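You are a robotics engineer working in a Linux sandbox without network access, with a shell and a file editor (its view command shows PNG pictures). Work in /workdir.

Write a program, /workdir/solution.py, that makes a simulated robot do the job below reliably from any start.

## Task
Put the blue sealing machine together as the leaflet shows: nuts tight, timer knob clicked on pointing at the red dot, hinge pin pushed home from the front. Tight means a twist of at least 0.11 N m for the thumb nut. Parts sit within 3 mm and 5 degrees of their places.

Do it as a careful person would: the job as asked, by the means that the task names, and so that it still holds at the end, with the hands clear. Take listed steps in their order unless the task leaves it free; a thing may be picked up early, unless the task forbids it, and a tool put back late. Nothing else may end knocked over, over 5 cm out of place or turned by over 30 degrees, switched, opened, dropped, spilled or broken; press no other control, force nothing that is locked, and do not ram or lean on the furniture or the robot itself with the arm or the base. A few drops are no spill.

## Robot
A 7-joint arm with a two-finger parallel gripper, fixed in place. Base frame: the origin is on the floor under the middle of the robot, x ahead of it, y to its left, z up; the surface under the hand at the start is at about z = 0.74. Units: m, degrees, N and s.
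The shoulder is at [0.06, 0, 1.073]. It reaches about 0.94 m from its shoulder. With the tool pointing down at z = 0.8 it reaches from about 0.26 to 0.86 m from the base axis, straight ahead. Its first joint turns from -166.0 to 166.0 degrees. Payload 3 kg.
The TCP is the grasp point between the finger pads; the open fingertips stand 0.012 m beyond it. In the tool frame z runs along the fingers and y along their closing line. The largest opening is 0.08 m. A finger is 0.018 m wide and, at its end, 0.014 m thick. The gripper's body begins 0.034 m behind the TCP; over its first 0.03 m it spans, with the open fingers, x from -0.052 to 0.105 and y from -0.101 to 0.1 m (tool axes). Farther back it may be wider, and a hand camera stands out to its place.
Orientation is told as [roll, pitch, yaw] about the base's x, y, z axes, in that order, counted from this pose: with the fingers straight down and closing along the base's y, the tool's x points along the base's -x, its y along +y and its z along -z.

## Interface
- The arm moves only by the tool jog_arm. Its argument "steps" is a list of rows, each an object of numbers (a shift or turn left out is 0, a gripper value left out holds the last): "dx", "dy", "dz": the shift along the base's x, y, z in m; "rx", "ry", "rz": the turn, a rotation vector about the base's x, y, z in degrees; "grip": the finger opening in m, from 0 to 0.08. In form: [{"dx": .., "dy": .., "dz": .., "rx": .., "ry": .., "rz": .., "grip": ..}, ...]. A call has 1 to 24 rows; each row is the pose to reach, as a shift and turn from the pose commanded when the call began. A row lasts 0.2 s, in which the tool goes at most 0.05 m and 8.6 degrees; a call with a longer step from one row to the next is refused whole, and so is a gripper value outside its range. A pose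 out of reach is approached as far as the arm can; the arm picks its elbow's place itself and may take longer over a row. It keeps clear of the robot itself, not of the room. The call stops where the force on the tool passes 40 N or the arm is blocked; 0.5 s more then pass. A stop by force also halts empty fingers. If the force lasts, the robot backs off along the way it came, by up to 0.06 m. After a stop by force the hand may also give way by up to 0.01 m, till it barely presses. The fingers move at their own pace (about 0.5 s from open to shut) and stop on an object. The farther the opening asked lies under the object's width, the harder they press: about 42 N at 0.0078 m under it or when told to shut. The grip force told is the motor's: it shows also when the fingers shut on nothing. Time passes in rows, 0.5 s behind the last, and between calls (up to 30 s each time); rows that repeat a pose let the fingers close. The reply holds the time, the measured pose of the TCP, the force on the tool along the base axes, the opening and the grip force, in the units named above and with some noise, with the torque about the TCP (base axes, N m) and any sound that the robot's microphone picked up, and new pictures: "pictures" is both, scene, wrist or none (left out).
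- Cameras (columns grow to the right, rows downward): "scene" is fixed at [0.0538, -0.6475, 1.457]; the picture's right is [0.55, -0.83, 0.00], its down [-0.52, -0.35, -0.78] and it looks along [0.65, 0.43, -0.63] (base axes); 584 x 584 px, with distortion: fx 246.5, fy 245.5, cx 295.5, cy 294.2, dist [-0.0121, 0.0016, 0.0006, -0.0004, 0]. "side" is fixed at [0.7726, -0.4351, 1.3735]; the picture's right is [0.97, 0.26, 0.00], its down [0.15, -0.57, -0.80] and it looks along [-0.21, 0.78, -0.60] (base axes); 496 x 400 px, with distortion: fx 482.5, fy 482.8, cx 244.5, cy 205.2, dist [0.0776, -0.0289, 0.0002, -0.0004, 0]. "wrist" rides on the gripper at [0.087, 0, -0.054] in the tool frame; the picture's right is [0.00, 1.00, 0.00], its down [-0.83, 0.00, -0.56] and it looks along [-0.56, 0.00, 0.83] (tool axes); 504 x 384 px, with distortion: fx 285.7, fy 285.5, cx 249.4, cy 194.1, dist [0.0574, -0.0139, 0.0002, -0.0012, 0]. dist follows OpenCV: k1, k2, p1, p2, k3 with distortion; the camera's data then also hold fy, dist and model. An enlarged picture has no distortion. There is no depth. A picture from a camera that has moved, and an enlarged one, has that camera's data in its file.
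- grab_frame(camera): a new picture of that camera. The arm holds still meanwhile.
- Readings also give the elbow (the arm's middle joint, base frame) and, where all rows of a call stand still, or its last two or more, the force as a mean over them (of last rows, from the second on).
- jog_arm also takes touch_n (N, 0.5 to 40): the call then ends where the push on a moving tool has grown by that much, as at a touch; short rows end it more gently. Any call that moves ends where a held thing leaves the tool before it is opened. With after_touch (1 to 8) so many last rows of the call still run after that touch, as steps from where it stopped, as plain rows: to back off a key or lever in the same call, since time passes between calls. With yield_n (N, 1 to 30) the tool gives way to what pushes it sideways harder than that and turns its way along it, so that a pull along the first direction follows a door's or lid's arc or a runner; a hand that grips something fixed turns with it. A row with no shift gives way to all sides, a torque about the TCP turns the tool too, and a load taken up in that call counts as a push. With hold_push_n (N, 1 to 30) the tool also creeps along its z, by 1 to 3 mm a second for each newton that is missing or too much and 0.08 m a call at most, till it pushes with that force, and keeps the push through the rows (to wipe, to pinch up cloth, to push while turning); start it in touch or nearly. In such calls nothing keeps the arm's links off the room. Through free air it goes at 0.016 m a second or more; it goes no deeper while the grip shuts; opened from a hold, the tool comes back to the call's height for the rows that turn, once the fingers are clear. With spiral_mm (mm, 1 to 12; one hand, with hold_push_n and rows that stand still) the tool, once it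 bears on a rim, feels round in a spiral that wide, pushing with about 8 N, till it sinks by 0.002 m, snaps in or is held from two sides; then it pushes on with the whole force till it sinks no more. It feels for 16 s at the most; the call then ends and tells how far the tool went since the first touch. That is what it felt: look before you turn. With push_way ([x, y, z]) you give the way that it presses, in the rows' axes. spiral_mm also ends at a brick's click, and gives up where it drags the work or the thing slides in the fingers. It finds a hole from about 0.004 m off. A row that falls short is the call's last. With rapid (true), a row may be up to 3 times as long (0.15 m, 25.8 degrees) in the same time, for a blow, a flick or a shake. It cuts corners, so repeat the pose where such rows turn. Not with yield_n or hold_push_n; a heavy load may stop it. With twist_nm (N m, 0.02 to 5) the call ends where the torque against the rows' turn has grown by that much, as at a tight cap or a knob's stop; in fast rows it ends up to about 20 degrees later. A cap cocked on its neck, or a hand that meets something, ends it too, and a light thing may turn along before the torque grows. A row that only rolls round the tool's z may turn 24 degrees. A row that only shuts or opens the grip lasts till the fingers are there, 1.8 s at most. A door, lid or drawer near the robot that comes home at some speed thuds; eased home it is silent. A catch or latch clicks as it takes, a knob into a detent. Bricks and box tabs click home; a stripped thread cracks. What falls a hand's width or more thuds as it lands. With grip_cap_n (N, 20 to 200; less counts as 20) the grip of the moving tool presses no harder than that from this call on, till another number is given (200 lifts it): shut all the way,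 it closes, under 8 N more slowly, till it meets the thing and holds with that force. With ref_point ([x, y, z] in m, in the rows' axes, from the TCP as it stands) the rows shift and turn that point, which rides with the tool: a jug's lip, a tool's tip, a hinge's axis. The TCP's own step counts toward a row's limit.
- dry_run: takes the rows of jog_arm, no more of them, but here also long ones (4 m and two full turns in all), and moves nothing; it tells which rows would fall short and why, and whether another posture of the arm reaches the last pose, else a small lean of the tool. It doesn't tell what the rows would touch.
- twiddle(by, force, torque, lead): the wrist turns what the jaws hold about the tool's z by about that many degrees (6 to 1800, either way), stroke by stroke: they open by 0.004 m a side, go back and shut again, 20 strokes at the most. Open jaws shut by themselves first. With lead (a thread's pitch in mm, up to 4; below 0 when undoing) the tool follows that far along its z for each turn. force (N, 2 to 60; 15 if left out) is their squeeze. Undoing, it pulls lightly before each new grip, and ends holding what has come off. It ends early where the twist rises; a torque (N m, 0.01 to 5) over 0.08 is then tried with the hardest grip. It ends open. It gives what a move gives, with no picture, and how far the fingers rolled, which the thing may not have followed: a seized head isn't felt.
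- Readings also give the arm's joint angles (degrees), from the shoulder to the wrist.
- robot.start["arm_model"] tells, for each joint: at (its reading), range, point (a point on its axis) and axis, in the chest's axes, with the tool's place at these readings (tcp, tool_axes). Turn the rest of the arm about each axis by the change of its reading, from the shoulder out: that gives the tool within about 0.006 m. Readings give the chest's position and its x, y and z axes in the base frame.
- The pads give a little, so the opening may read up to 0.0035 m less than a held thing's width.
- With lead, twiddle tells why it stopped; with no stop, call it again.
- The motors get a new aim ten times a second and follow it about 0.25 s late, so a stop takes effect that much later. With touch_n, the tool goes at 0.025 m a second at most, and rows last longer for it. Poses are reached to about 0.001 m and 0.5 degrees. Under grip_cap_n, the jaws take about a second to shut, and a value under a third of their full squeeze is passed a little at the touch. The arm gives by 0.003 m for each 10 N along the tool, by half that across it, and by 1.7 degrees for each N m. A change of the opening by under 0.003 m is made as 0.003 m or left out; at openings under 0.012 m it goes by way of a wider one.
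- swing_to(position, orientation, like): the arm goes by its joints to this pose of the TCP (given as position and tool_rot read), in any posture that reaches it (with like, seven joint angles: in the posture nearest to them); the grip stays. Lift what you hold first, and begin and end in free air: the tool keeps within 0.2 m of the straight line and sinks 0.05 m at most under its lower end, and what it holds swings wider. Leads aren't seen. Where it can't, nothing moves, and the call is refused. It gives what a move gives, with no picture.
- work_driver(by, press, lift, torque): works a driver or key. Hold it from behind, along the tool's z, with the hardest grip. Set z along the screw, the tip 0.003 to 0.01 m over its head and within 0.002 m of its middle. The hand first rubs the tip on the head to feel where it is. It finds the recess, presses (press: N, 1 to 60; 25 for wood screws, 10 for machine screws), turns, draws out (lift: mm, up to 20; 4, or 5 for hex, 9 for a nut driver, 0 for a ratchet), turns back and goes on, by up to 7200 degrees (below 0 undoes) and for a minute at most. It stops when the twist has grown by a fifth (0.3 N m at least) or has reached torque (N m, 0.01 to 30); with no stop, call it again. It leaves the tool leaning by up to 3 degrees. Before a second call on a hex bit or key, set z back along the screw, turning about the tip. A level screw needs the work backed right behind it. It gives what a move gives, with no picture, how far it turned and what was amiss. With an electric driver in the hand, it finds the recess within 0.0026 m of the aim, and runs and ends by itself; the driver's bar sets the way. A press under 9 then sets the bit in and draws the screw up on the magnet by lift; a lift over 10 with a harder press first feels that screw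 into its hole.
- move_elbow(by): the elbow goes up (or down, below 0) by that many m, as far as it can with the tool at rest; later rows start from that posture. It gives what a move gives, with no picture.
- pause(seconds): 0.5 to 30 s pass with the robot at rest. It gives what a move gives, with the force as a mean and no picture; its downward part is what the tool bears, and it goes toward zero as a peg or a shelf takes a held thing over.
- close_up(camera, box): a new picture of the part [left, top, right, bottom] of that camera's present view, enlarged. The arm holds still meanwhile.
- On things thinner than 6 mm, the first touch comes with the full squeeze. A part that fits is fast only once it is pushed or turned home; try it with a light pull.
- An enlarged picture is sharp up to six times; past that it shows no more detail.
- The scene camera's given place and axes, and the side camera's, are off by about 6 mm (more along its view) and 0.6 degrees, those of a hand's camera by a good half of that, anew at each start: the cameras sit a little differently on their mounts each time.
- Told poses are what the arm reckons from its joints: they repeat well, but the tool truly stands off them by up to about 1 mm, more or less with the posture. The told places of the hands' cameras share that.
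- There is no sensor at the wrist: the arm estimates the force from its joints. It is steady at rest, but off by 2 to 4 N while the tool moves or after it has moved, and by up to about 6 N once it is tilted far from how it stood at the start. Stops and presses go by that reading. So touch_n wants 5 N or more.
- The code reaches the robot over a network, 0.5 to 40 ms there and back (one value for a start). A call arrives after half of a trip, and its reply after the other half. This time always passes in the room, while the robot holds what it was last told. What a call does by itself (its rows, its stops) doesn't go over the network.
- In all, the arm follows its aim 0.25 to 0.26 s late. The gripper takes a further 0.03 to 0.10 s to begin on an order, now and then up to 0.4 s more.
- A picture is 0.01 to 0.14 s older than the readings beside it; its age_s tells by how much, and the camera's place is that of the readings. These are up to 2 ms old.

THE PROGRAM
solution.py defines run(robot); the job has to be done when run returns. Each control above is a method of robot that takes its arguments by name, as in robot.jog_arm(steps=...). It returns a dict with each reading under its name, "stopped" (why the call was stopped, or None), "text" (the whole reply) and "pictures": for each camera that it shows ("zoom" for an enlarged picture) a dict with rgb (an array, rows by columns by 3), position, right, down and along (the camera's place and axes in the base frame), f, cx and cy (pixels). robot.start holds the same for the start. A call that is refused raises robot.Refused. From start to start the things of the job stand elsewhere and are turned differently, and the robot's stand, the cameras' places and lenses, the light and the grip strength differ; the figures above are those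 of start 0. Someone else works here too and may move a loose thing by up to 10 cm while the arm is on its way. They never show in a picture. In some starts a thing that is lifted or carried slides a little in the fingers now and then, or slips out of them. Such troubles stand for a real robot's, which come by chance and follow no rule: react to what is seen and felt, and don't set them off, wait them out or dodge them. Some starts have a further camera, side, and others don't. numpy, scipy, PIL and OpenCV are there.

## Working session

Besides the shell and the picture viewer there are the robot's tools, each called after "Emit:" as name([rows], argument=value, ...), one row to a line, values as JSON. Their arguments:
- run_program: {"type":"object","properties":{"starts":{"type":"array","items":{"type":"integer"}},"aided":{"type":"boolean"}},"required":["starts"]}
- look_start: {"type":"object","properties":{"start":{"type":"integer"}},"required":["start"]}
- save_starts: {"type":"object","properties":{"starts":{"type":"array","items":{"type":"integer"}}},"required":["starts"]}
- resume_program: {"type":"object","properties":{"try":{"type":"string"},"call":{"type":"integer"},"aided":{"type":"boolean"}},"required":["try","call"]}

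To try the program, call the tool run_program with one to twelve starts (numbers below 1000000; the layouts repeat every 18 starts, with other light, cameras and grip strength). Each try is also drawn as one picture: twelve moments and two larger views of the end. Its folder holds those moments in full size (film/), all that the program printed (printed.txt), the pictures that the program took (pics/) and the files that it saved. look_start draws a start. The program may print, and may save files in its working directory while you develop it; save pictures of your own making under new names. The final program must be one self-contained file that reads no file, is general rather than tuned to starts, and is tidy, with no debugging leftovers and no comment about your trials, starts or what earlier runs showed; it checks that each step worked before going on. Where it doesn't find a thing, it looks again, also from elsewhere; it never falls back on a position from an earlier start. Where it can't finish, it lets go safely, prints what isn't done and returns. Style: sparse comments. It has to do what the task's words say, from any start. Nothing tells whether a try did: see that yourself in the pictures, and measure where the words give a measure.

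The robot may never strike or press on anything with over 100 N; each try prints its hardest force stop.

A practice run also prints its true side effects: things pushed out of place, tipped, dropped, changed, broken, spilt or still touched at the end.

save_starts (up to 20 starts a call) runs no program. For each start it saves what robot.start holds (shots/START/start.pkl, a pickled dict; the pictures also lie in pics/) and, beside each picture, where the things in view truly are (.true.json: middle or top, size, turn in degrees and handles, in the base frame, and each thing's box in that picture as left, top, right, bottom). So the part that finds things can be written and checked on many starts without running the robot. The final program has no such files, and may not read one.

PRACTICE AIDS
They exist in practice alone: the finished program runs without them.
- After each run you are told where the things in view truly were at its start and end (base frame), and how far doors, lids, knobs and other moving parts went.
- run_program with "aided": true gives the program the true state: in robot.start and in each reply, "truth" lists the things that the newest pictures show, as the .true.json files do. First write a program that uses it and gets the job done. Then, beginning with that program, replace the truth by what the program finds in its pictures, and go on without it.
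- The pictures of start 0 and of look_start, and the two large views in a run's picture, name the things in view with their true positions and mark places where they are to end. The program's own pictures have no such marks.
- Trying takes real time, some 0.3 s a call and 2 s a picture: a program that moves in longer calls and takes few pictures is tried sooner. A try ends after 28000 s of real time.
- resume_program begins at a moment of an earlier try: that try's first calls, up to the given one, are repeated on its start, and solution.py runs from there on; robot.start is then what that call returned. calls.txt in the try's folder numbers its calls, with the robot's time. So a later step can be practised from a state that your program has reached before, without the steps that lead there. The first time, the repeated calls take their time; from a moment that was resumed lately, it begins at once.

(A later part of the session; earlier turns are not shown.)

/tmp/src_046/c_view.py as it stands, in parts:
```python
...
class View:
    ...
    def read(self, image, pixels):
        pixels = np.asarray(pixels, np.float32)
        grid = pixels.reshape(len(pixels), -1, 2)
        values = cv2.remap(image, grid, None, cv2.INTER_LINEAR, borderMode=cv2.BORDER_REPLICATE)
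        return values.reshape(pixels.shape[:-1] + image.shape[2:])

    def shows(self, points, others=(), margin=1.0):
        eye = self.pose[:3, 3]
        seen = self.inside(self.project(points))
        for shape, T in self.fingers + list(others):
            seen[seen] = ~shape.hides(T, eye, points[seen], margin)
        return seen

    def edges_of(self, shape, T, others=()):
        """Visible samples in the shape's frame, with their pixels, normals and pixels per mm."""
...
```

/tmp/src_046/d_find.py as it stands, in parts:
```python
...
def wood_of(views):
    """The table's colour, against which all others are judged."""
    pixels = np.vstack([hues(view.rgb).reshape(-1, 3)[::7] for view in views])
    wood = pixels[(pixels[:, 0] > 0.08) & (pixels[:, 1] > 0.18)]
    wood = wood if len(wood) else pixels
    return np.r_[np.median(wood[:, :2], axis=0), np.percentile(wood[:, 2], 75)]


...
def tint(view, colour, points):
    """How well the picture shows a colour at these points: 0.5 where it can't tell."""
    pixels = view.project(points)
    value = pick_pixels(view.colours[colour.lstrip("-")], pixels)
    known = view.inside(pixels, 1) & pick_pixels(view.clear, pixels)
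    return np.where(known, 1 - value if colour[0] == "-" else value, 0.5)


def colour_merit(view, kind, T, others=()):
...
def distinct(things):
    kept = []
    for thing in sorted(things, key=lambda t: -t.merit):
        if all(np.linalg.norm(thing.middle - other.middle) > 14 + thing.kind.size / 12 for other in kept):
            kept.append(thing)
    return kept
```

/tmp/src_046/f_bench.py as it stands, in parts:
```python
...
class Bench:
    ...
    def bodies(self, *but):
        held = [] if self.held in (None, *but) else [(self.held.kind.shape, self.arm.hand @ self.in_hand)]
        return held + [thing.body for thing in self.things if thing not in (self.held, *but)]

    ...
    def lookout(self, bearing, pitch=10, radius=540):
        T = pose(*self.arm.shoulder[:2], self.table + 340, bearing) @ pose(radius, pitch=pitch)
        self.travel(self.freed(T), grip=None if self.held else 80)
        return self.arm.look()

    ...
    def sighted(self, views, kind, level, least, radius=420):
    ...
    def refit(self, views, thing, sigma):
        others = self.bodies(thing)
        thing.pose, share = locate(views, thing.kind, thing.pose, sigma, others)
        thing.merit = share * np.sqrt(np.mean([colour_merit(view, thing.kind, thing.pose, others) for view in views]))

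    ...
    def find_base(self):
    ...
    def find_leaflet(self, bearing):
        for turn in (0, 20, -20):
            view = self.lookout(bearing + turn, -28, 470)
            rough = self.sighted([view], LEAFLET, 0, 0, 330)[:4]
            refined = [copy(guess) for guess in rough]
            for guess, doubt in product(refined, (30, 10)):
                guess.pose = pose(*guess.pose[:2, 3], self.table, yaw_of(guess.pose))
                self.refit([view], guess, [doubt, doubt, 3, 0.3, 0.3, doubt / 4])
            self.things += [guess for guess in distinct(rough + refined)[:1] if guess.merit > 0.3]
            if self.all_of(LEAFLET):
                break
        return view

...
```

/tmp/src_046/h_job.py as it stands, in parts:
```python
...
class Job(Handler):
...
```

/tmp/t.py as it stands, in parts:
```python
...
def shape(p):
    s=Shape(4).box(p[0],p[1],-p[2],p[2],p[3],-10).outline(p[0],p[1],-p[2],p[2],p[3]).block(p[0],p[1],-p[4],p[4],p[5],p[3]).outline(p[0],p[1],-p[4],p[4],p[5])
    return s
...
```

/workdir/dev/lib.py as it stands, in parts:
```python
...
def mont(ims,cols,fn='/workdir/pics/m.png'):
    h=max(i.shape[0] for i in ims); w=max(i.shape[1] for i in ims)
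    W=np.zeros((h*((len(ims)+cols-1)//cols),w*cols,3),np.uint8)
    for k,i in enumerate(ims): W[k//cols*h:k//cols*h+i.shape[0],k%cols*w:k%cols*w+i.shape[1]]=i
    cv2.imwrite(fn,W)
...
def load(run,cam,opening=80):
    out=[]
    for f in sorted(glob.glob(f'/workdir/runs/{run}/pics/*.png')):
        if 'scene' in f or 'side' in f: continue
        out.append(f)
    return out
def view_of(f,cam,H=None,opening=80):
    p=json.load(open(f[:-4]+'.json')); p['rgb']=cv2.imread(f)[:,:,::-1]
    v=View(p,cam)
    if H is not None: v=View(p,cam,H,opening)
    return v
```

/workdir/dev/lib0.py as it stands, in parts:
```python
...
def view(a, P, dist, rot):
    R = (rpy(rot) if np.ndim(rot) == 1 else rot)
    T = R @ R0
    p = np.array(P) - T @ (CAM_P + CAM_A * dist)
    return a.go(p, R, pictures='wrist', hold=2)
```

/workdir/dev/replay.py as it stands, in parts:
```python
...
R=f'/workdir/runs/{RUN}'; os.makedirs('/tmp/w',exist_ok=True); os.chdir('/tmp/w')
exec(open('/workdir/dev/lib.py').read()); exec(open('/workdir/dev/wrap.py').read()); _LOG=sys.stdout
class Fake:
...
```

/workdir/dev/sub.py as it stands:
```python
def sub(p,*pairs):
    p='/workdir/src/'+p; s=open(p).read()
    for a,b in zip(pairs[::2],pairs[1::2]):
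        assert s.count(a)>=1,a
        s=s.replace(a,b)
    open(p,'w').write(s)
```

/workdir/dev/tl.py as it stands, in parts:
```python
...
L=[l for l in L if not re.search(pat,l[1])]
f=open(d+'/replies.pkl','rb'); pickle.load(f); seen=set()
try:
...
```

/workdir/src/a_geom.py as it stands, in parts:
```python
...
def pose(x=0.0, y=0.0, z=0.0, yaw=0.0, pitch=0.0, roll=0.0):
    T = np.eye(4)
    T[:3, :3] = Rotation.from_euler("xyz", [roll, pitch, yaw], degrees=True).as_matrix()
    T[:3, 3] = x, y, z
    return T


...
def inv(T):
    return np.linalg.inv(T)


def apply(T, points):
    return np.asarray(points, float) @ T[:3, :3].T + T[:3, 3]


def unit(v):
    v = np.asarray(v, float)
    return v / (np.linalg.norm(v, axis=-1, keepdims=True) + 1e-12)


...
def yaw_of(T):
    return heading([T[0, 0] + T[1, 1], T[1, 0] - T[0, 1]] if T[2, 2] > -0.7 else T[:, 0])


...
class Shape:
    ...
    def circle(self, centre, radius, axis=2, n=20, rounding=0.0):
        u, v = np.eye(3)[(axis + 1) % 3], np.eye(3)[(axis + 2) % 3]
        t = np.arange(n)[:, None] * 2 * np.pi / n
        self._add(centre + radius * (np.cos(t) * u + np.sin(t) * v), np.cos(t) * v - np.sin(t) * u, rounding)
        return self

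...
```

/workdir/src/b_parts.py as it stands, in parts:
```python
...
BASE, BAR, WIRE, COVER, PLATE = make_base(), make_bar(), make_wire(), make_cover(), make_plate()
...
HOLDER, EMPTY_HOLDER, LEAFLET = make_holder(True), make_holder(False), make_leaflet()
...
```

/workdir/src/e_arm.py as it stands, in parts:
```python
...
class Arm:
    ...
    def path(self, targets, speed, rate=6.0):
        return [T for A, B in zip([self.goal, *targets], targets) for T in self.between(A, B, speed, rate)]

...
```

```bash
cd /workdir && for s in 100 103 104 105 107 108; do echo == $s; grep -E "study|TROUBLE|roll over|pre |set down|TEST" runs/061_start$s/log.txt | cut -c1-170; done; echo; grep -v -E "refit|wall" runs/061_start101/log.txt | cut -c1-200 | head -40; echo;  grep -v -E "refit|wall|   take" runs/061_start110/log.txt | cut -c1-200 | head -30
```

```text
== 100
[32 t71] TEST DROP <425.0 400.0 866.7|r80.0 p-0.0 y92.6>
[39 t99] study pressing arm <396.6 542.7 759.9|r-0.7 p-0.1 y-84.1> [0.79, 0.0, 0.19, 0.0, 0.79, 0.12, 0.23, 0.0, 0.68, 0.45]
== 103
[36 t96] study timer knob <832.1 -134.1 739.8|r-0.0 p0.2 y-12.1> [0.64, 0.29, 0.13, 0.63, 0.3, 0.18, 0.3]
[46 t114] TEST DROP <450.0 175.0 865.6|r80.0 p0.0 y69.2>
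[53 t142] study pressing arm <415.4 70.3 755.5|r-1.7 p0.2 y67.3> [0.42, 0.5, 0.03, 0.01, 0.41, 0.5, 0.08, 0.0, 0.18, 0.44]
[61 t159] roll over <475.0 200.0 740.6|r0.0 p0.0 y25.7> 15.90 <-137.1 0.3 -17.3|r-0.0 p-0.0 y-0.1>
[72 t193] study pressing arm <346.5 149.1 759.6|r0.3 p-0.1 y25.3> [0.74, 0.0, 0.23, 0.0, 0.75, 0.0, 0.23, 0.0, 0.59, 0.51]
== 104
[28 t67] study wire cover <755.1 391.0 753.1|r-0.1 p0.2 y-1.1> [0.65, 0.18, 0.66, 0.12, 0.64, 0.68]
[38 t86] TEST DROP <500.0 425.0 865.4|r62.0 p0.0 y44.0>
[45 t110] study pressing arm <596.6 546.6 754.8|r-2.3 p-0.4 y-146.6> [0.26, 0.7, 0.0, 0.02, 0.47, 0.72, 0.0, 0.03, 0.44, 0.56]
[50 t121] TROUBLE the pressing arm doesn't show as it should
[57 t144] study pressing arm <684.4 572.1 754.9|r-0.6 p-0.2 y-146.2> [0.52, 0.7, 0.12, 0.0, 0.52, 0.72, 0.12, 0.0, 0.45, 0.5]
[65 t161] set down <553.3 453.0 772.1|r0.2 p-11.9 y-137.7> <450.7 358.8 754.7|r0.0 p0.0 y42.6>
[79 t190] roll over <525.0 400.0 740.4|r0.0 p0.0 y130.7> 15.90 <-136.8 -0.6 -16.9|r-0.1 p-0.0 y0.2>
[90 t228] study pressing arm <605.7 290.1 759.9|r0.5 p-0.1 y129.9> [0.89, 0.46, 0.28, 0.0, 0.89, 0.47, 0.29, 0.0, 0.6, 0.65]
== 105
[34 t112] study pressing arm <585.3 329.4 759.3|r-0.6 p-0.2 y-158.6> [0.63, 0.0, 0.0, 0.0, 0.64, 0.02, 0.0, 0.0, 0.37, 0.35]
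[39 t125] pre the pressing arm doesn't show as it should
[46 t150] study pressing arm <585.4 329.4 759.4|r-0.5 p-0.2 y-158.6> [0.66, 0.0, 0.0, 0.0, 0.67, 0.01, 0.0, 0.0, 0.35, 0.34]
[56 t174] TEST DROP <375.0 525.0 865.8|r80.0 p0.0 y59.0>
[63 t201] study pressing arm <416.4 667.4 762.9|r33.1 p1.0 y-123.9> [0.43, 0.03, 0.08, 0.0, 0.46, 0.12, 0.23, 0.02, 0.48, 0.91]
[71 t219] set down <350.4 549.7 763.4|r24.1 p0.0 y-117.7> <287.2 430.7 764.8|r0.0 p0.0 y62.2>
== 107
[51 t110] study pin block <434.8 12.8 767.1|r-0.8 p-0.3 y-6.7> [0.65, 0.66]
[56 t117] pre the pressing arm doesn't show as it should
[63 t141] study pressing arm <532.9 352.3 758.8|r-0.7 p-0.2 y-82.3> [0.79, 0.03, 0.43, 0.0, 0.8, 0.23, 0.43, 0.0, 0.54, 0.45]
[73 t161] TEST DROP <425.0 225.0 864.7|r62.0 p0.0 y76.7>
[80 t189] study pressing arm <426.2 386.2 754.2|r0.2 p-0.1 y-101.2> [0.33, 0.63, 0.0, 0.02, 0.41, 0.64, 0.0, 0.0, 0.39, 0.28]
[88 t206] roll over <400.0 250.0 739.7|r0.0 p0.0 y-98.7> 15.90 <137.1 -0.7 -16.8|r0.1 p0.1 y179.7>
[99 t240] study pressing arm <427.3 385.3 756.9|r-8.5 p-0.9 y-99.1> [0.58, 0.03, 0.21, 0.0, 0.59, 0.24, 0.0, 0.0, 0.69, 0.48]
== 108
[32 t71] TEST DROP <350.0 400.0 866.1|r-80.0 p0.0 y99.0>
[39 t97] study pressing arm <408.0 559.5 751.9|r2.1 p-0.2 y-74.5> [0.36, 0.0, 0.02, 0.82, 0.36, 0.0, 0.0, 0.81, 0.24, 0.31]
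[47 t113] roll over <350.0 500.0 741.1|r0.0 p0.0 y-75.1> 14.20 <137.2 -0.2 -23.9|r-0.1 p0.3 y179.9>
[58 t144] study pressing arm <295.7 627.1 750.4|r0.9 p-0.5 y-75.8> [0.4, 0.0, 0.0, 0.77, 0.38, 0.0, 0.07, 0.79, 0.24, 0.33]
[66 t161] roll over <325.0 500.0 741.1|r0.0 p0.0 y-72.9> 14.20 <136.4 0.2 -24.1|r0.2 p0.0 y-179.9>
[77 t193] study pressing arm <269.1 625.6 751.0|r0.6 p-0.5 y-74.6> [0.38, 0.0, 0.0, 0.69, 0.42, 0.0, 0.0, 0.67, 0.31, 0.35]
[85 t211] roll over <325.0 500.0 741.1|r0.0 p0.0 y-72.9> 14.20 <137.2 0.1 -24.5|r-0.0 p-0.0 y-180.0>
[96 t242] study pressing arm <282.8 630.4 755.4|r0.6 p-0.3 y-71.7> [0.57, 0.76, 0.0, 0.0, 0.38, 0.76, 0.0, 0.0, 0.42, 0.39]
[104 t259] roll over <325.0 500.0 741.1|r0.0 p0.0 y-72.9> 15.90 <137.1 0.2 -17.5|r0.0 p0.0 y-179.9>
[115 t291] study pressing arm <290.6 632.8 760.2|r0.1 p-0.1 y-73.5> [0.94, 0.0, 0.26, 0.0, 0.95, 0.12, 0.27, 0.03, 0.7, 0.55]

[22 t37] calib [-0.28 -0.1   3.06 -0.11 -0.06 -0.05] [ 0.42 -0.15 -0.16] [0.86, 0.79, 0.95, 0.76, 0.94, 0.84, 0.77] <797.7 -42.6 798.5|r-0.0 p-0.0 y-90.7>
[35 t102] candidate timer knob <724.1 -241.0 749.8|r0.5 p90.0 y-59.7> 0.42
[41 t114] study timer knob <729.9 -247.7 739.9|r-0.1 p0.4 y149.8> [0.69, 0.29, 0.13, 0.69, 0.28, 0.2, 0.33]
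[43 t119] confirm pressing arm <629.7 101.0 759.8|r0.0 p-0.0 y-92.5> 0.78 <630.0 100.8 759.3|r0.0 p-0.0 y-92.5> 0.77 <634.2 101.0 754.7|r-0.0 p-0.0 y-92.5> 0.05 <634.0 91.6 754.5|r-0.0 p0.0 y-92.5> 0.
[46 t125]    take arm <629.5 101.9 759.8|r-0.0 p-0.2 y-92.3> moved <-1.0 -0.2 0.1|r-0.0 p-0.2 y0.2> 0.72
[46 t125]    take arm <629.5 102.0 759.8|r-0.0 p-0.2 y-92.2> moved <-0.0 -0.1 0.0|r0.0 p-0.0 y0.0> 0.91
[49 t129] take pressing arm hold <163.0 0.0 5.6|r0.0 p0.0 y180.0> 0 err <0.4 0.3 -0.2|r-0.0 p0.0 y0.1> 27.70 34.90 slack 230.38
[49 t129] set down <520.5 102.4 765.7|r0.0 p0.0 y-80.8> <546.5 -58.1 760.3|r0.0 p0.0 y99.2>
[56 t148] confirm pressing arm <546.0 -57.6 760.3|r-0.0 p0.0 y99.0> 0.59 <546.4 -57.0 759.5|r-0.0 p0.0 y99.0> 0.79 <550.9 -57.0 754.6|r0.0 p-0.0 y99.1> 0.25 <544.7 -59.0 754.4|r-0.0 p-0.0 y98.5> 0.00 
[59 t154]    take arm <546.0 -57.2 760.0|r0.0 p0.0 y98.9> moved <-0.1 0.4 0.5|r0.0 p0.0 y-0.1> 0.81
[59 t154]    take arm <546.0 -57.2 759.9|r0.0 p-0.0 y98.9> moved <0.0 0.0 -0.1|r0.0 p-0.1 y-0.0> 0.99
[62 t157] take pressing arm hold <163.0 0.0 5.6|r0.0 p0.0 y180.0> 0 err <-0.3 0.2 0.1|r-0.2 p0.1 y-0.0> 27.70 34.10 slack 321.90
[62 t157] set down <519.0 127.9 766.0|r-0.0 p0.1 y-77.9> <553.3 -31.8 760.3|r0.0 p0.0 y102.1>
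[68 t171] confirm pressing arm <553.1 -31.7 759.9|r-0.0 p-0.0 y102.1> 0.78 <553.2 -31.5 759.6|r-0.0 p0.0 y102.1> 0.80 <557.2 -29.6 754.9|r0.0 p-0.0 y102.1> 0.22 <551.0 -33.1 754.4|r-0.0 p-0.0 y101.3> 
[71 t177]    take arm <553.3 -32.7 759.6|r0.0 p-0.1 y102.0> moved <-1.2 0.1 0.1|r0.0 p-0.1 y-0.1> 0.46
[71 t177]    take arm <553.3 -32.8 759.6|r0.0 p-0.1 y102.0> moved <-0.0 0.1 -0.1|r-0.0 p-0.0 y-0.0> 0.70
[74 t181] take pressing arm hold <163.0 -0.0 5.6|r0.0 p0.0 y180.0> 0 err <-0.2 0.1 -0.1|r-0.2 p0.0 y-0.1> 27.70 34.00 slack 317.80
[74 t181] set down <517.7 152.5 765.9|r-0.0 p0.0 y-75.0> <560.0 -5.2 760.3|r0.0 p0.0 y105.0>
[80 t194] confirm pressing arm <559.2 -4.9 760.3|r-0.0 p0.0 y105.0> 0.57 <559.4 -4.2 759.5|r-0.0 p0.0 y105.0> 0.78 <563.7 -3.5 754.9|r0.0 p-0.0 y105.0> 0.18 <556.0 -4.2 754.3|r-0.0 p-0.0 y104.1> 0.00 
[83 t200]    take arm <559.3 -4.2 759.6|r0.0 p-0.1 y104.9> moved <-0.0 0.2 0.2|r0.0 p-0.1 y-0.1> 0.86
[83 t200]    take arm <559.3 -4.2 759.6|r0.0 p-0.1 y104.9> moved <0.0 0.0 -0.0|r0.0 p-0.0 y-0.0> 0.97
[86 t204] take pressing arm hold <163.0 0.0 5.6|r0.0 p0.0 y180.0> 0 err <0.0 0.4 0.4|r-0.1 p-0.1 y0.2> 27.70 34.00 slack 312.23
[86 t204] set down <516.3 176.8 766.3|r-0.0 p-0.1 y-71.9> <566.4 21.7 760.3|r0.0 p0.0 y107.9>
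[92 t218] confirm pressing arm <566.4 21.4 759.8|r-0.0 p-0.0 y107.9> 0.80 <566.5 21.5 759.5|r-0.0 p0.0 y107.9> 0.78 <570.4 23.7 754.7|r0.0 p-0.0 y107.9> 0.24 <563.6 21.3 754.5|r-0.0 p-0.0 y107.1> 0.00
[95 t224]    take arm <566.7 20.4 759.7|r0.0 p-0.2 y107.7> moved <-1.1 -0.0 -0.1|r0.0 p-0.1 y-0.1> 0.50
[95 t224]    take arm <566.8 20.4 759.7|r0.0 p-0.2 y107.8> moved <-0.0 -0.0 0.0|r-0.0 p-0.0 y0.0> 0.55
[98 t228] take pressing arm hold <163.0 0.0 5.6|r0.0 p0.0 y180.0> 0 err <0.4 0.0 -0.3|r-0.2 p0.2 y0.2> 27.70 33.80 slack 305.32
[98 t228] set down <515.1 201.0 765.6|r0.0 p0.2 y-69.2> <572.5 48.8 760.3|r0.0 p0.0 y110.6>
[104 t242] confirm pressing arm <572.0 49.7 760.0|r-0.0 p-0.0 y110.8> 0.76 <572.3 50.0 759.5|r-0.0 p-0.0 y110.8> 0.77 <576.6 50.9 754.8|r0.0 p-0.0 y110.9> 0.26 <568.8 49.4 754.3|r-0.0 p-0.0 y109.9> 0.
[107 t247]    take arm <572.2 49.9 759.5|r-0.0 p-0.2 y110.7> moved <-0.0 0.0 0.0|r-0.0 p-0.2 y-0.0> 0.79
[107 t247]    take arm <572.2 49.9 759.5|r-0.0 p-0.2 y110.7> moved <0.0 -0.0 0.0|r0.0 p-0.0 y0.0> 0.90
[110 t251] take pressing arm hold <163.0 0.0 5.6|r0.0 p0.0 y180.0> 0 err <-0.5 0.1 0.2|r0.1 p0.0 y-0.1> 27.70 33.60 slack 297.63
[110 t251] set down <514.3 173.3 766.1|r-0.0 p0.0 y68.1> <574.9 325.2 760.3|r0.0 p0.0 y-111.7>
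[117 t268] confirm pressing arm <573.9 325.9 759.7|r0.0 p-0.1 y-111.6> 0.70 <574.0 325.7 759.3|r0.0 p-0.0 y-111.5> 0.70 <577.2 324.0 755.2|r-0.0 p0.0 y-111.5> 0.00 <577.5 323.9 755.2|r-0.0 p-0.0 y-111
[120 t272]    take arm <574.1 326.8 759.8|r-0.0 p-0.0 y-111.4> moved <-0.9 -0.1 0.1|r-0.1 p0.1 y0.1> 0.27
[120 t272] pre the pressing arm doesn't show as it should
[123 t276] candidate pressing arm <574.1 325.9 759.8|r-0.0 p-0.0 y-111.6> 0.90
[127 t297] study pressing arm <574.3 327.0 760.0|r-1.6 p-0.3 y-111.6> [0.5, 0.0, 0.25, 0.0, 0.69, 0.25, 0.0, 0.0, 0.49, 0.47]
[129 t306] confirm pressing arm <574.1 326.2 759.5|r0.0 p-0.3 y-111.7> 0.65 <574.2 326.1 758.9|r0.0 p-0.3 y-111.6> 0.64 <577.5 323.7 754.8|r-0.0 p-0.0 y-111.6> 0.00 <577.4 324.1 755.3|r-0.0 p-0.0 y-11
[132 t311]    take arm <574.1 327.0 759.7|r0.0 p-0.1 y-111.5> moved <-0.7 -0.2 0.3|r-0.0 p0.3 y0.2> 0.32

[22 t37] calib [-0.11  1.52  3.79 -0.25 -0.15  0.19] [ 0.51  0.05 -0.21] [0.84, 0.71, 0.95, 0.89, 0.84, 0.86, 0.81] <460.5 645.2 799.4|r0.0 p-0.0 y-48.3>
[24 t58] confirm pressing arm <429.9 540.0 760.3|r-0.0 p-0.0 y-165.0> 0.94 <430.0 540.1 760.3|r-0.0 p-0.0 y-165.0> 0.91 <426.4 543.4 755.2|r-0.0 p-0.0 y-165.1> 0.30 <428.6 535.5 755.3|r0.0 p-0.0 y-164
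[30 t65] take pressing arm hold <163.0 -0.0 5.6|r0.0 p0.0 y180.0> 0 err <-0.1 -0.5 -0.4|r-0.0 p-0.1 y-0.1> 27.70 25.60 slack 255.73
[33 t74] TEST DROP <0.0 600.0 866.2|r-80.0 p0.0 y140.7>
[34 t78] STEP 1 pressing arm
[36 t83] candidate pressing arm <-76.3 745.2 754.6|r-0.0 p0.0 y-32.9> 0.75
[40 t102] study pressing arm <-76.6 745.0 755.7|r3.3 p-0.1 y-33.2> [0.47, 0.1, 0.75, 0.0, 0.47, 0.13, 0.67, 0.01, 0.47, 0.23]
[42 t110] confirm pressing arm <-76.9 744.2 755.6|r0.0 p-0.1 y-33.0> 0.63 <-77.0 744.2 755.7|r0.0 p-0.1 y-33.0> 0.63
[48 t117] take pressing arm hold <137.0 0.0 16.9|r0.0 p0.0 y180.0> 0 err <-0.2 -0.2 -0.0|r-0.0 p-0.1 y-0.1> 20.70 25.90 slack 129.39
[48 t117] TROUBLE there is no room to roll the pressing arm over
[48 t117] STEP 1 pressing arm
[51 t122] set down <2.3 648.9 770.8|r6.4 p-0.4 y140.1> <-103.7 736.2 755.5|r0.0 p0.0 y-39.7>
[58 t132] confirm pressing arm <-103.8 735.9 755.8|r-0.0 p0.1 y-40.0> 0.71 <-103.9 735.9 756.0|r-0.0 p0.0 y-40.0> 0.71
[64 t139] take pressing arm hold <137.0 0.0 16.9|r0.0 p0.0 y180.0> 0 err <0.1 -0.3 -0.2|r0.0 p0.1 y0.2> 20.70 26.20 slack 148.74
[64 t139] TROUBLE there is no room to roll the pressing arm over
[64 t139] STEP 1 pressing arm
[67 t144] set down <1.7 648.6 772.2|r0.3 p-0.2 y140.4> <-103.7 736.2 755.5|r0.0 p0.0 y-39.7>
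[73 t153] confirm pressing arm <-104.0 735.8 755.6|r0.0 p0.0 y-39.5> 0.70 <-104.1 735.8 755.7|r0.0 p-0.0 y-39.6> 0.69
[79 t161] take pressing arm hold <137.0 0.0 16.9|r0.0 p0.0 y180.0> 0 err <-0.2 0.3 -0.1|r-0.1 p0.0 y0.1> 20.70 26.20 slack 148.06
[79 t161] TROUBLE there is no room to roll the pressing arm over
[79 t161] STEP 1 pressing arm
[80 t165] TROUBLE stopped in row 4: the held thing left the tool; the commanded pose is now the measured one
[80 t165] STEP 1 pressing arm
[83 t171] candidate pressing arm <-75.2 773.1 750.8|r-0.0 p-0.0 y-43.1> 0.77
[87 t192] study pressing arm <-75.8 773.2 750.7|r1.1 p-0.5 y-43.2> [0.37, 0.0, 0.06, 0.76, 0.38, 0.02, 0.09, 0.52, 0.24, 0.29]
[89 t201] confirm pressing arm <-74.9 773.7 750.3|r-0.0 p-0.5 y-43.3> 0.78 <-74.9 773.8 750.0|r-0.0 p-0.5 y-43.3> 0.79
[95 t209] take pressing arm hold <137.0 0.0 24.1|r0.0 p0.0 y180.0> 0 err <-0.0 0.1 0.2|r0.0 p-0.2 y0.2> 11.50 25.70 slack 119.68
[95 t209] TROUBLE there is no room to roll the pressing arm over
[95 t209] STEP 1 pressing arm
[98 t213] set down <0.9 647.8 777.6|r-4.2 p0.0 y140.4> <-103.7 736.2 751.5|r0.0 p0.0 y-39.7>
```

View /workdir/runs/061_start110/film.png

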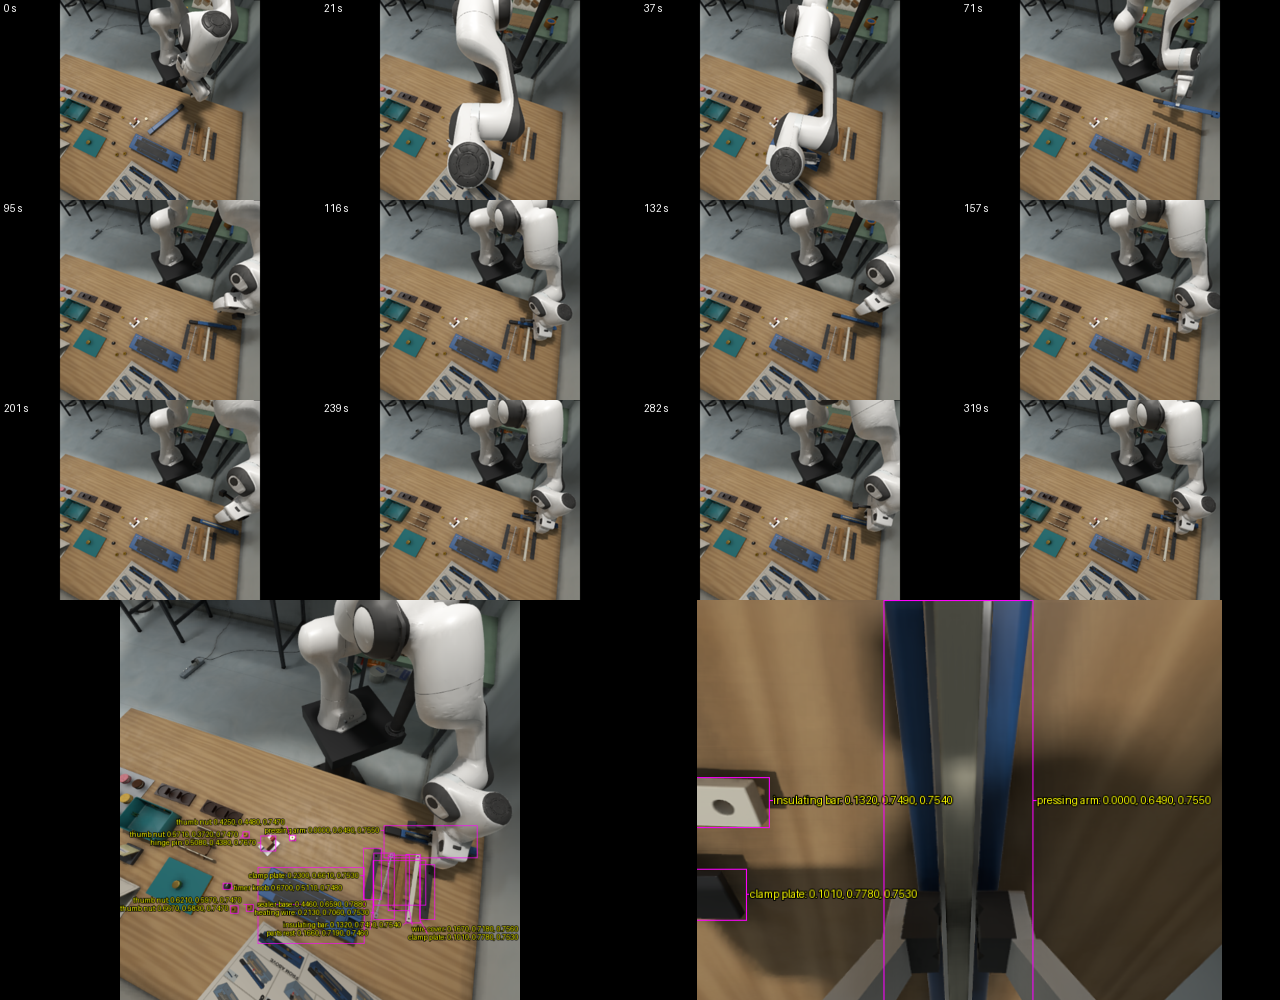

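```bash
cd /workdir && grep -E "wall|leaflet" runs/061_start101/log.txt | cut -c1-150; echo; grep -E "wall|leaflet|pressing" runs/044_start101/log.txt | cut -c1-170; ls runs/061_start101/ | head -30 | tr '\n' ' '; grep -h "   take arm" runs/04[45]_*/log.txt runs/061*/log.txt | awk '{printf $NF" "}'
```

```text
[4 t6]    refit leaflet <872.8 -2.0 741.4|r-0.0 p-0.0 y-90.1> moved <6.0 3.9 1.4|r-0.0 p-0.0 y3.1> 0.79
[4 t6]    refit leaflet <872.6 -2.1 741.5|r-0.0 p-0.0 y-90.0> moved <0.1 -0.2 1.5|r-0.0 p-0.0 y0.1> 0.82
[4 t6]    refit leaflet <1072.2 67.9 739.6|r0.0 p0.0 y128.3> moved <-11.7 9.8 -0.4|r0.0 p0.0 y-6.7> 0.80
[4 t6]    refit leaflet <1074.2 67.9 740.8|r0.0 p-0.0 y128.1> moved <-1.2 -1.5 0.8|r0.0 p-0.0 y-0.1> 0.75
[4 t6]    refit leaflet <1068.7 -65.5 739.7|r0.0 p-0.0 y54.5> moved <12.4 8.7 -0.3|r0.0 p-0.0 y6.4> 0.81
[4 t6]    refit leaflet <1068.2 -65.1 739.7|r-0.0 p0.0 y54.6> moved <0.1 0.7 -0.3|r-0.0 p0.0 y0.1> 0.74
[22 t37]    refit leaflet <1068.2 -65.1 739.7|r-0.0 p0.0 y54.6> moved <-0.0 -0.0 0.0|r-0.0 p0.0 y-0.1> 0.72
[22 t37] wall 1409 [0. 1.] 496.00
[22 t37] wall 195 [ 0.45 -0.89] 954.19

[22 t35]    survey leaflet <875.4 -5.1 741.4|r-0.0 p0.1 y-89.3> moved <1.0 2.9 -0.3|r-0.0 p-0.0 y-0.2> 0.83
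[22 t35] wall 1413 [0. 1.] 496.00
[22 t35] wall 222 [ 0.45 -0.89] 954.19
[677 t816] STEP 2 pressing arm
[679 t822] confirm pressing arm <629.9 101.8 760.6|r0.0 p0.0 y-92.5> 0.87 <629.9 101.8 760.5|r0.0 p-0.0 y-92.5> 0.84
[685 t828] take pressing arm hold <163.0 -0.0 5.6|r0.0 p0.0 y180.0> 0 err <-0.1 0.5 0.2|r0.1 p0.2 y-0.3> 27.70 33.70 slack 230.49
[704 t842] INSPECT pressing arm <-0.8 -1.3 1.7|r0.0 p-0.0 y0.4> 0.74
calls.txt film film.png log.txt pics printed.txt replies.pkl replies.txt solution.py v0004_leaflet.jpg v0022_leaflet.jpg v0041_knob.jpg v0043_arm.jpg v0046_arm.jpg v0056_arm.jpg v0059_arm.jpg v0068_arm.jpg v0071_arm.jpg v0080_arm.jpg v0083_arm.jpg v0092_arm.jpg v0095_arm.jpg v0104_arm.jpg v0107_arm.jpg v0117_arm.jpg v0120_arm.jpg v0127_arm.jpg v0129_arm.jpg v0132_arm.jpg v0139_arm.jpg 0.64 0.48 0.88 0.91 0.50 0.92 0.84 0.95 0.92 0.98 0.93 0.92 0.50 0.94 0.96 0.97 0.83 0.64 0.71 0.98 0.44 0.92 0.89 0.91 0.93 0.91 0.87 0.97 0.27 0.96 1.00 0.58 0.88 0.71 0.75 0.45 0.88 0.41 0.78 0.80 0.88 0.36 0.10 0.68 0.76 0.65 0.93 0.92 0.97 0.88 0.94 0.98 0.93 0.45 0.98 0.79 0.68 0.49 0.99 0.30 0.49 0.54 0.94 0.91 0.82 0.63 0.70 0.92 0.72 0.91 0.81 0.99 0.46 0.70 0.86 0.97 0.50 0.55 0.79 0.90 0.27 0.32 0.63 0.78 0.14 0.76 0.52 0.52 0.92 0.76 0.93 0.77 0.95 0.41 0.75 0.83 0.96 0.38 0.78 0.78 0.98 0.53 0.75 0.84 0.77 0.57 0.69 0.90 0.77 0.94 1.00 0.26 0.77 0.68 0.77 0.74 0.91 0.92 0.25 0.53 0.96 0.94 0.95 0.67 0.85 0.30 0.67 0.63 0.65 0.58 0.83 0.88 0.78 0.84 0.71 0.67 0.73 0.73 0.74 0.72 0.70 0.52 0.49 0.84 0.92 0.95 0.59 0.67 0.62 0.52 0.67 0.53 0.62 0.69 0.73 0.70 0.69 0.69 0.73 0.66 0.60 0.67 
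```

```bash
cd /workdir && cat > /tmp/t3.py <<'P'
exec(open('/workdir/dev/lib.py').read())
def note(*a): pass
R='/workdir/runs/061_start101'
fs=sorted(glob.glob(R+'/pics/*_wrist.png'),key=lambda p:int(p.split('/')[-1].split('_')[0]))
class Rb: start=pickle.load(open(R+'/replies.pkl','rb'))
j=Job(Rb); cam=j.arm.camera; H=j.arm.from_lens
v0=view_of(fs[1],cam,H); cam.wood=wood_of([v0]); j.base=j.sighted([v0],BASE,0,.36)[0]; j.things=[j.base]
v=view_of(fs[2],cam,H)
rough=j.sighted([v],LEAFLET,0,0,330)[:4]; refined=[copy(g) for g in rough]
for g,d in product(refined,(30,10)):
    g.pose=pose(*g.pose[:2,3],j.table,yaw_of(g.pose)); j.refit([v],g,[d,d,3,.3,.3,d/4])
for g in rough+refined:
    print(g.pose[:3,3],round(yaw_of(g.pose),1),round(float(g.merit),2),'col',round(float(colour_merit(v,LEAFLET,g.pose,j.bodies())),2),'n',len(v.edges_of(*g.body,j.bodies())[0]),'eye',apply(inv(g.pose),v.pose[:3,3]),
      [(int(v.shows(apply(g.pose,p),j.bodies(),-1).sum()),round(float(tint(v,c,apply(g.pose,p)).mean()),2)) for c,p in LEAFLET.probes])
def big(v,g):
    im=v.rgb[:,:,::-1].copy()
    for p in v.edges_of(*g.body)[1]: cv2.circle(im,(int(p[0]),int(p[1])),1,(0,0,255),-1)
    return im
mont([big(v,g) for g in refined],3)
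P
python /tmp/t3.py
```

```text
[869.22   4.26 741.76] -93.2 0.58 col 0.94 n 125 eye [  41.13 -438.84  346.69] [(6, 1.0), (6, 1.0), (1, 1.0), (9, 0.94), (9, 1.0)]
[1070.95   83.13  739.76] 135.0 0.3 col 0.8 n 91 eye [387.92 520.53 348.48] [(6, 1.0), (6, 0.5), (2, 1.0), (9, 1.0), (9, 1.0)]
[1066.95  -80.51  738.01] 48.1 0.25 col 0.77 n 91 eye [-373.95  522.07  350.39] [(6, 0.96), (6, 0.67), (2, 0.99), (9, 1.0), (9, 1.0)]
[872.61  -2.1  741.46] -90.0 0.56 col 0.47 n 124 eye [   8.32 -444.3   346.49] [(6, 1.0), (6, 1.0), (2, 0.5), (9, 0.94), (9, 1.0)]
[1074.11   67.92  740.83] 128.1 0.62 col 0.68 n 87 eye [337.15 556.24 347.16] [(6, 1.0), (6, 0.5), (2, 0.0), (9, 0.94), (9, 0.9)]
[1068.19  -65.06  739.71] 54.6 0.64 col 0.76 n 90 eye [-325.6   553.34  348.51] [(6, 1.0), (6, 0.5), (2, 0.0), (9, 0.94), (9, 1.0)]
```

View /workdir/pics/m.png

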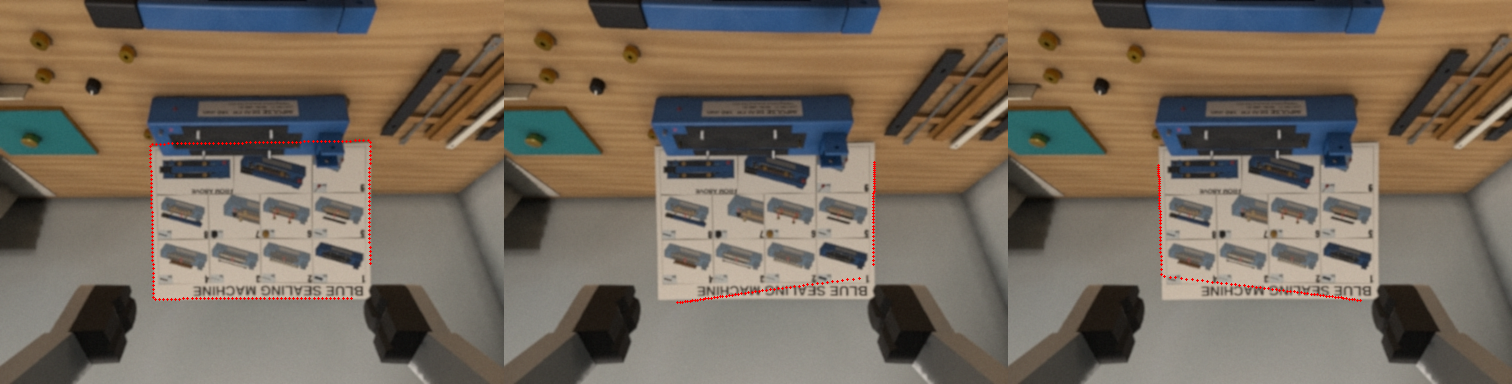

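```bash
cd /workdir && python - <<'P'
exec(open('dev/sub.py').read())
sub('f_bench.py','''            rough = self.sighted([view], LEAFLET, 0, 0, 330)[:4]
''','''            rough = self.sighted([view], LEAFLET, 0, 0, 330)
            rough = [guess for guess in rough if unit(apply(inv(guess.pose), view.pose[:3, 3])[:2])[1] < -0.4][:4]
''')
P
nproc; cat > /tmp/t4.py <<'P'
import os; os.environ['OMP_NUM_THREADS']=os.environ['OPENBLAS_NUM_THREADS']='1'
exec(open('/workdir/dev/lib.py').read()); cv2.setNumThreads(1)
def note(*a): pass
def one(R):
    fs=sorted(glob.glob(R+'/pics/*_wrist.png'),key=lambda p:int(p.split('/')[-1].split('_')[0]))
    class Rb: start=pickle.load(open((R if os.path.exists(R+'/replies.pkl') else '/workdir/runs/061_start101')+'/replies.pkl','rb'))
    j=Job(Rb); cam=j.arm.camera; H=j.arm.from_lens
    it=iter(fs[1:]); j.lookout=lambda *a:view_of(next(it),cam,H)
    j.base=j.find_base(); j.things=[j.base]; v=j.lookout()
    rough=j.sighted([v],LEAFLET,0,0,330); n=len(rough)
    rough=[g for g in rough if unit(apply(inv(g.pose),v.pose[:3,3])[:2])[1]<-0.4][:4]; refined=[copy(g) for g in rough]
    for g,d in product(refined,(30,10)):
        g.pose=pose(*g.pose[:2,3],j.table,yaw_of(g.pose)); j.refit([v],g,[d,d,3,.3,.3,d/4])
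    s=int(R.split('start')[1])
    return '%02d %s '%(s%18,R[-12:])+' | '.join('%.0f %.0f y%.0f m%.2f f%.2f'%(*g.pose[:2,3],yaw_of(g.pose),g.merit,unit(apply(inv(g.pose),v.pose[:3,3])[:2])[1]) for g in distinct(rough+refined)[:2])
from multiprocessing import Pool
with Pool(os.cpu_count()) as p: print('\n'.join(sorted(p.map(one,glob.glob('/workdir/runs/04[456]_*')+glob.glob('/workdir/runs/061_*')))))
P
python /tmp/t4.py
```

```text
2
00 044_start108 806 354 y-84 m0.94 f-0.92 | 872 498 y-108 m0.25 f-0.55
00 061_start108 806 353 y-84 m0.90 f-0.92 | 873 504 y-110 m0.20 f-0.53
01 044_start109 
01 045_start127 867 61 y-87 m0.87 f-1.00 | 951 86 y-83 m0.17 f-1.00
02 044_start110 465 815 y-53 m0.83 f-0.88 | 396 786 y-70 m0.18 f-0.61
02 046_start200 464 813 y-52 m0.85 f-0.88 | 460 979 y-67 m0.10 f-0.65
02 061_start110 465 815 y-53 m0.84 f-0.87
03 044_start111 882 217 y-87 m0.77 f-0.98
03 045_start129 879 219 y-87 m0.80 f-0.98 | 984 368 y-116 m0.09 f-0.63
03 046_start201 888 225 y-88 m0.82 f-0.98 | 972 346 y-114 m0.14 f-0.68
04 045_start112 829 209 y-84 m0.79 f-0.97 | 913 361 y-112 m0.18 f-0.59
04 046_start202 834 206 y-84 m0.91 f-0.97 | 1049 180 y-124 m0.07 f-0.70
05 045_start113 827 384 y-85 m0.94 f-0.93 | 864 435 y-91 m0.17 f-0.85
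05 046_start203 820 391 y-86 m0.95 f-0.91
06 045_start114 827 61 y-91 m0.94 f-1.00
06 046_start204 827 66 y-91 m0.95 f-1.00
07 045_start115 878 134 y-90 m0.76 f-0.98 | 845 200 y-116 m0.10 f-0.68
07 046_start205 878 134 y-88 m0.93 f-0.99 | 944 113 y-70 m0.06 f-0.98
08 045_start116 880 313 y-89 m0.96 f-0.94 | 820 339 y-107 m0.23 f-0.72
08 046_start206 875 319 y-90 m0.90 f-0.93 | 824 356 y-110 m0.22 f-0.67
09 045_start117 827 174 y-91 m0.94 f-0.97 | 913 299 y-118 m0.11 f-0.62
09 046_start207 833 167 y-89 m0.74 f-0.98 | 928 313 y-116 m0.08 f-0.63
10 044_start100 874 197 y-89 m0.89 f-0.98
10 046_start208 878 203 y-89 m0.90 f-0.98
10 061_start100 875 197 y-88 m0.92 f-0.98
11 044_start101 873 1 y-91 m0.86 f-1.00
11 046_start209 878 -2 y-89 m0.86 f-1.00
11 061_start101 869 4 y-93 m0.58 f-1.00
12 044_start102 829 176 y-91 m0.91 f-0.96 | 1035 129 y-131 m0.07 f-0.68
12 045_start120 825 174 y-91 m0.78 f-0.96
12 046_start210 826 178 y-91 m0.77 f-0.96
13 044_start103 849 135 y-91 m0.74 f-0.98 | 948 274 y-122 m0.18 f-0.58
13 045_start121 857 138 y-92 m0.74 f-0.98 | 964 275 y-122 m0.17 f-0.59
13 046_start211 853 132 y-92 m0.73 f-0.98 | 957 270 y-121 m0.21 f-0.59
13 061_start103 848 135 y-91 m0.72 f-0.98 | 932 244 y-116 m0.11 f-0.69
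14 044_start104 867 87 y-89 m0.95 f-1.00
14 061_start104 867 87 y-89 m0.96 f-1.00 | 952 112 y-85 m0.13 f-1.00
15 044_start105 819 353 y-83 m0.88 f-0.93 | 917 137 y-58 m0.13 f-0.86
15 061_start105 820 353 y-83 m0.94 f-0.93 | 893 499 y-108 m0.14 f-0.56
16 044_start106 824 351 y-87 m0.69 f-0.94 | 889 495 y-116 m0.19 f-0.51
16 045_start124 819 357 y-87 m0.98 f-0.93
17 044_start107 838 183 y-92 m0.81 f-0.95 | 893 169 y-76 m0.08 f-1.00
17 045_start125 833 179 y-93 m0.86 f-0.95
17 061_start107 838 183 y-92 m0.81 f-0.95
```

```bash
cd /workdir && grep -E "   take arm" runs/061_start10[157]/log.txt | awk '$NF<0.36' | cut -c1-170; python - <<'P'
import cv2,numpy as np
ims=[cv2.imread(f) for f in ('runs/061_start101/v0120_arm.jpg','runs/061_start105/v0039_arm.jpg','runs/061_start107/v0056_arm.jpg')]
w=max(i.shape[1] for i in ims)
cv2.imwrite('pics/m.png',np.vstack([np.pad(i,((0,0),(0,w-i.shape[1]),(0,0))) for i in ims]))
P
```

```text
runs/061_start101/log.txt:[120 t272]    take arm <574.1 326.8 759.8|r-0.0 p-0.0 y-111.4> moved <-0.9 -0.1 0.1|r-0.1 p0.1 y0.1> 0.27
runs/061_start101/log.txt:[132 t311]    take arm <574.1 327.0 759.7|r0.0 p-0.1 y-111.5> moved <-0.7 -0.2 0.3|r-0.0 p0.3 y0.2> 0.32
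runs/061_start101/log.txt:[156 t368]    take arm <571.4 325.5 758.6|r0.0 p-0.2 y-111.5> moved <0.9 -2.6 -1.2|r-0.0 p-0.2 y0.0> 0.14
runs/061_start105/log.txt:[39 t125]    take arm <585.9 329.6 759.9|r0.0 p-0.3 y-158.5> moved <-3.9 0.2 -0.3|r0.0 p-0.1 y0.1> 0.25
runs/061_start107/log.txt:[56 t117]    take arm <528.2 285.5 759.7|r-0.0 p-0.1 y-82.1> moved <0.5 -0.3 -0.0|r-0.0 p-0.0 y1.2> 0.30
```

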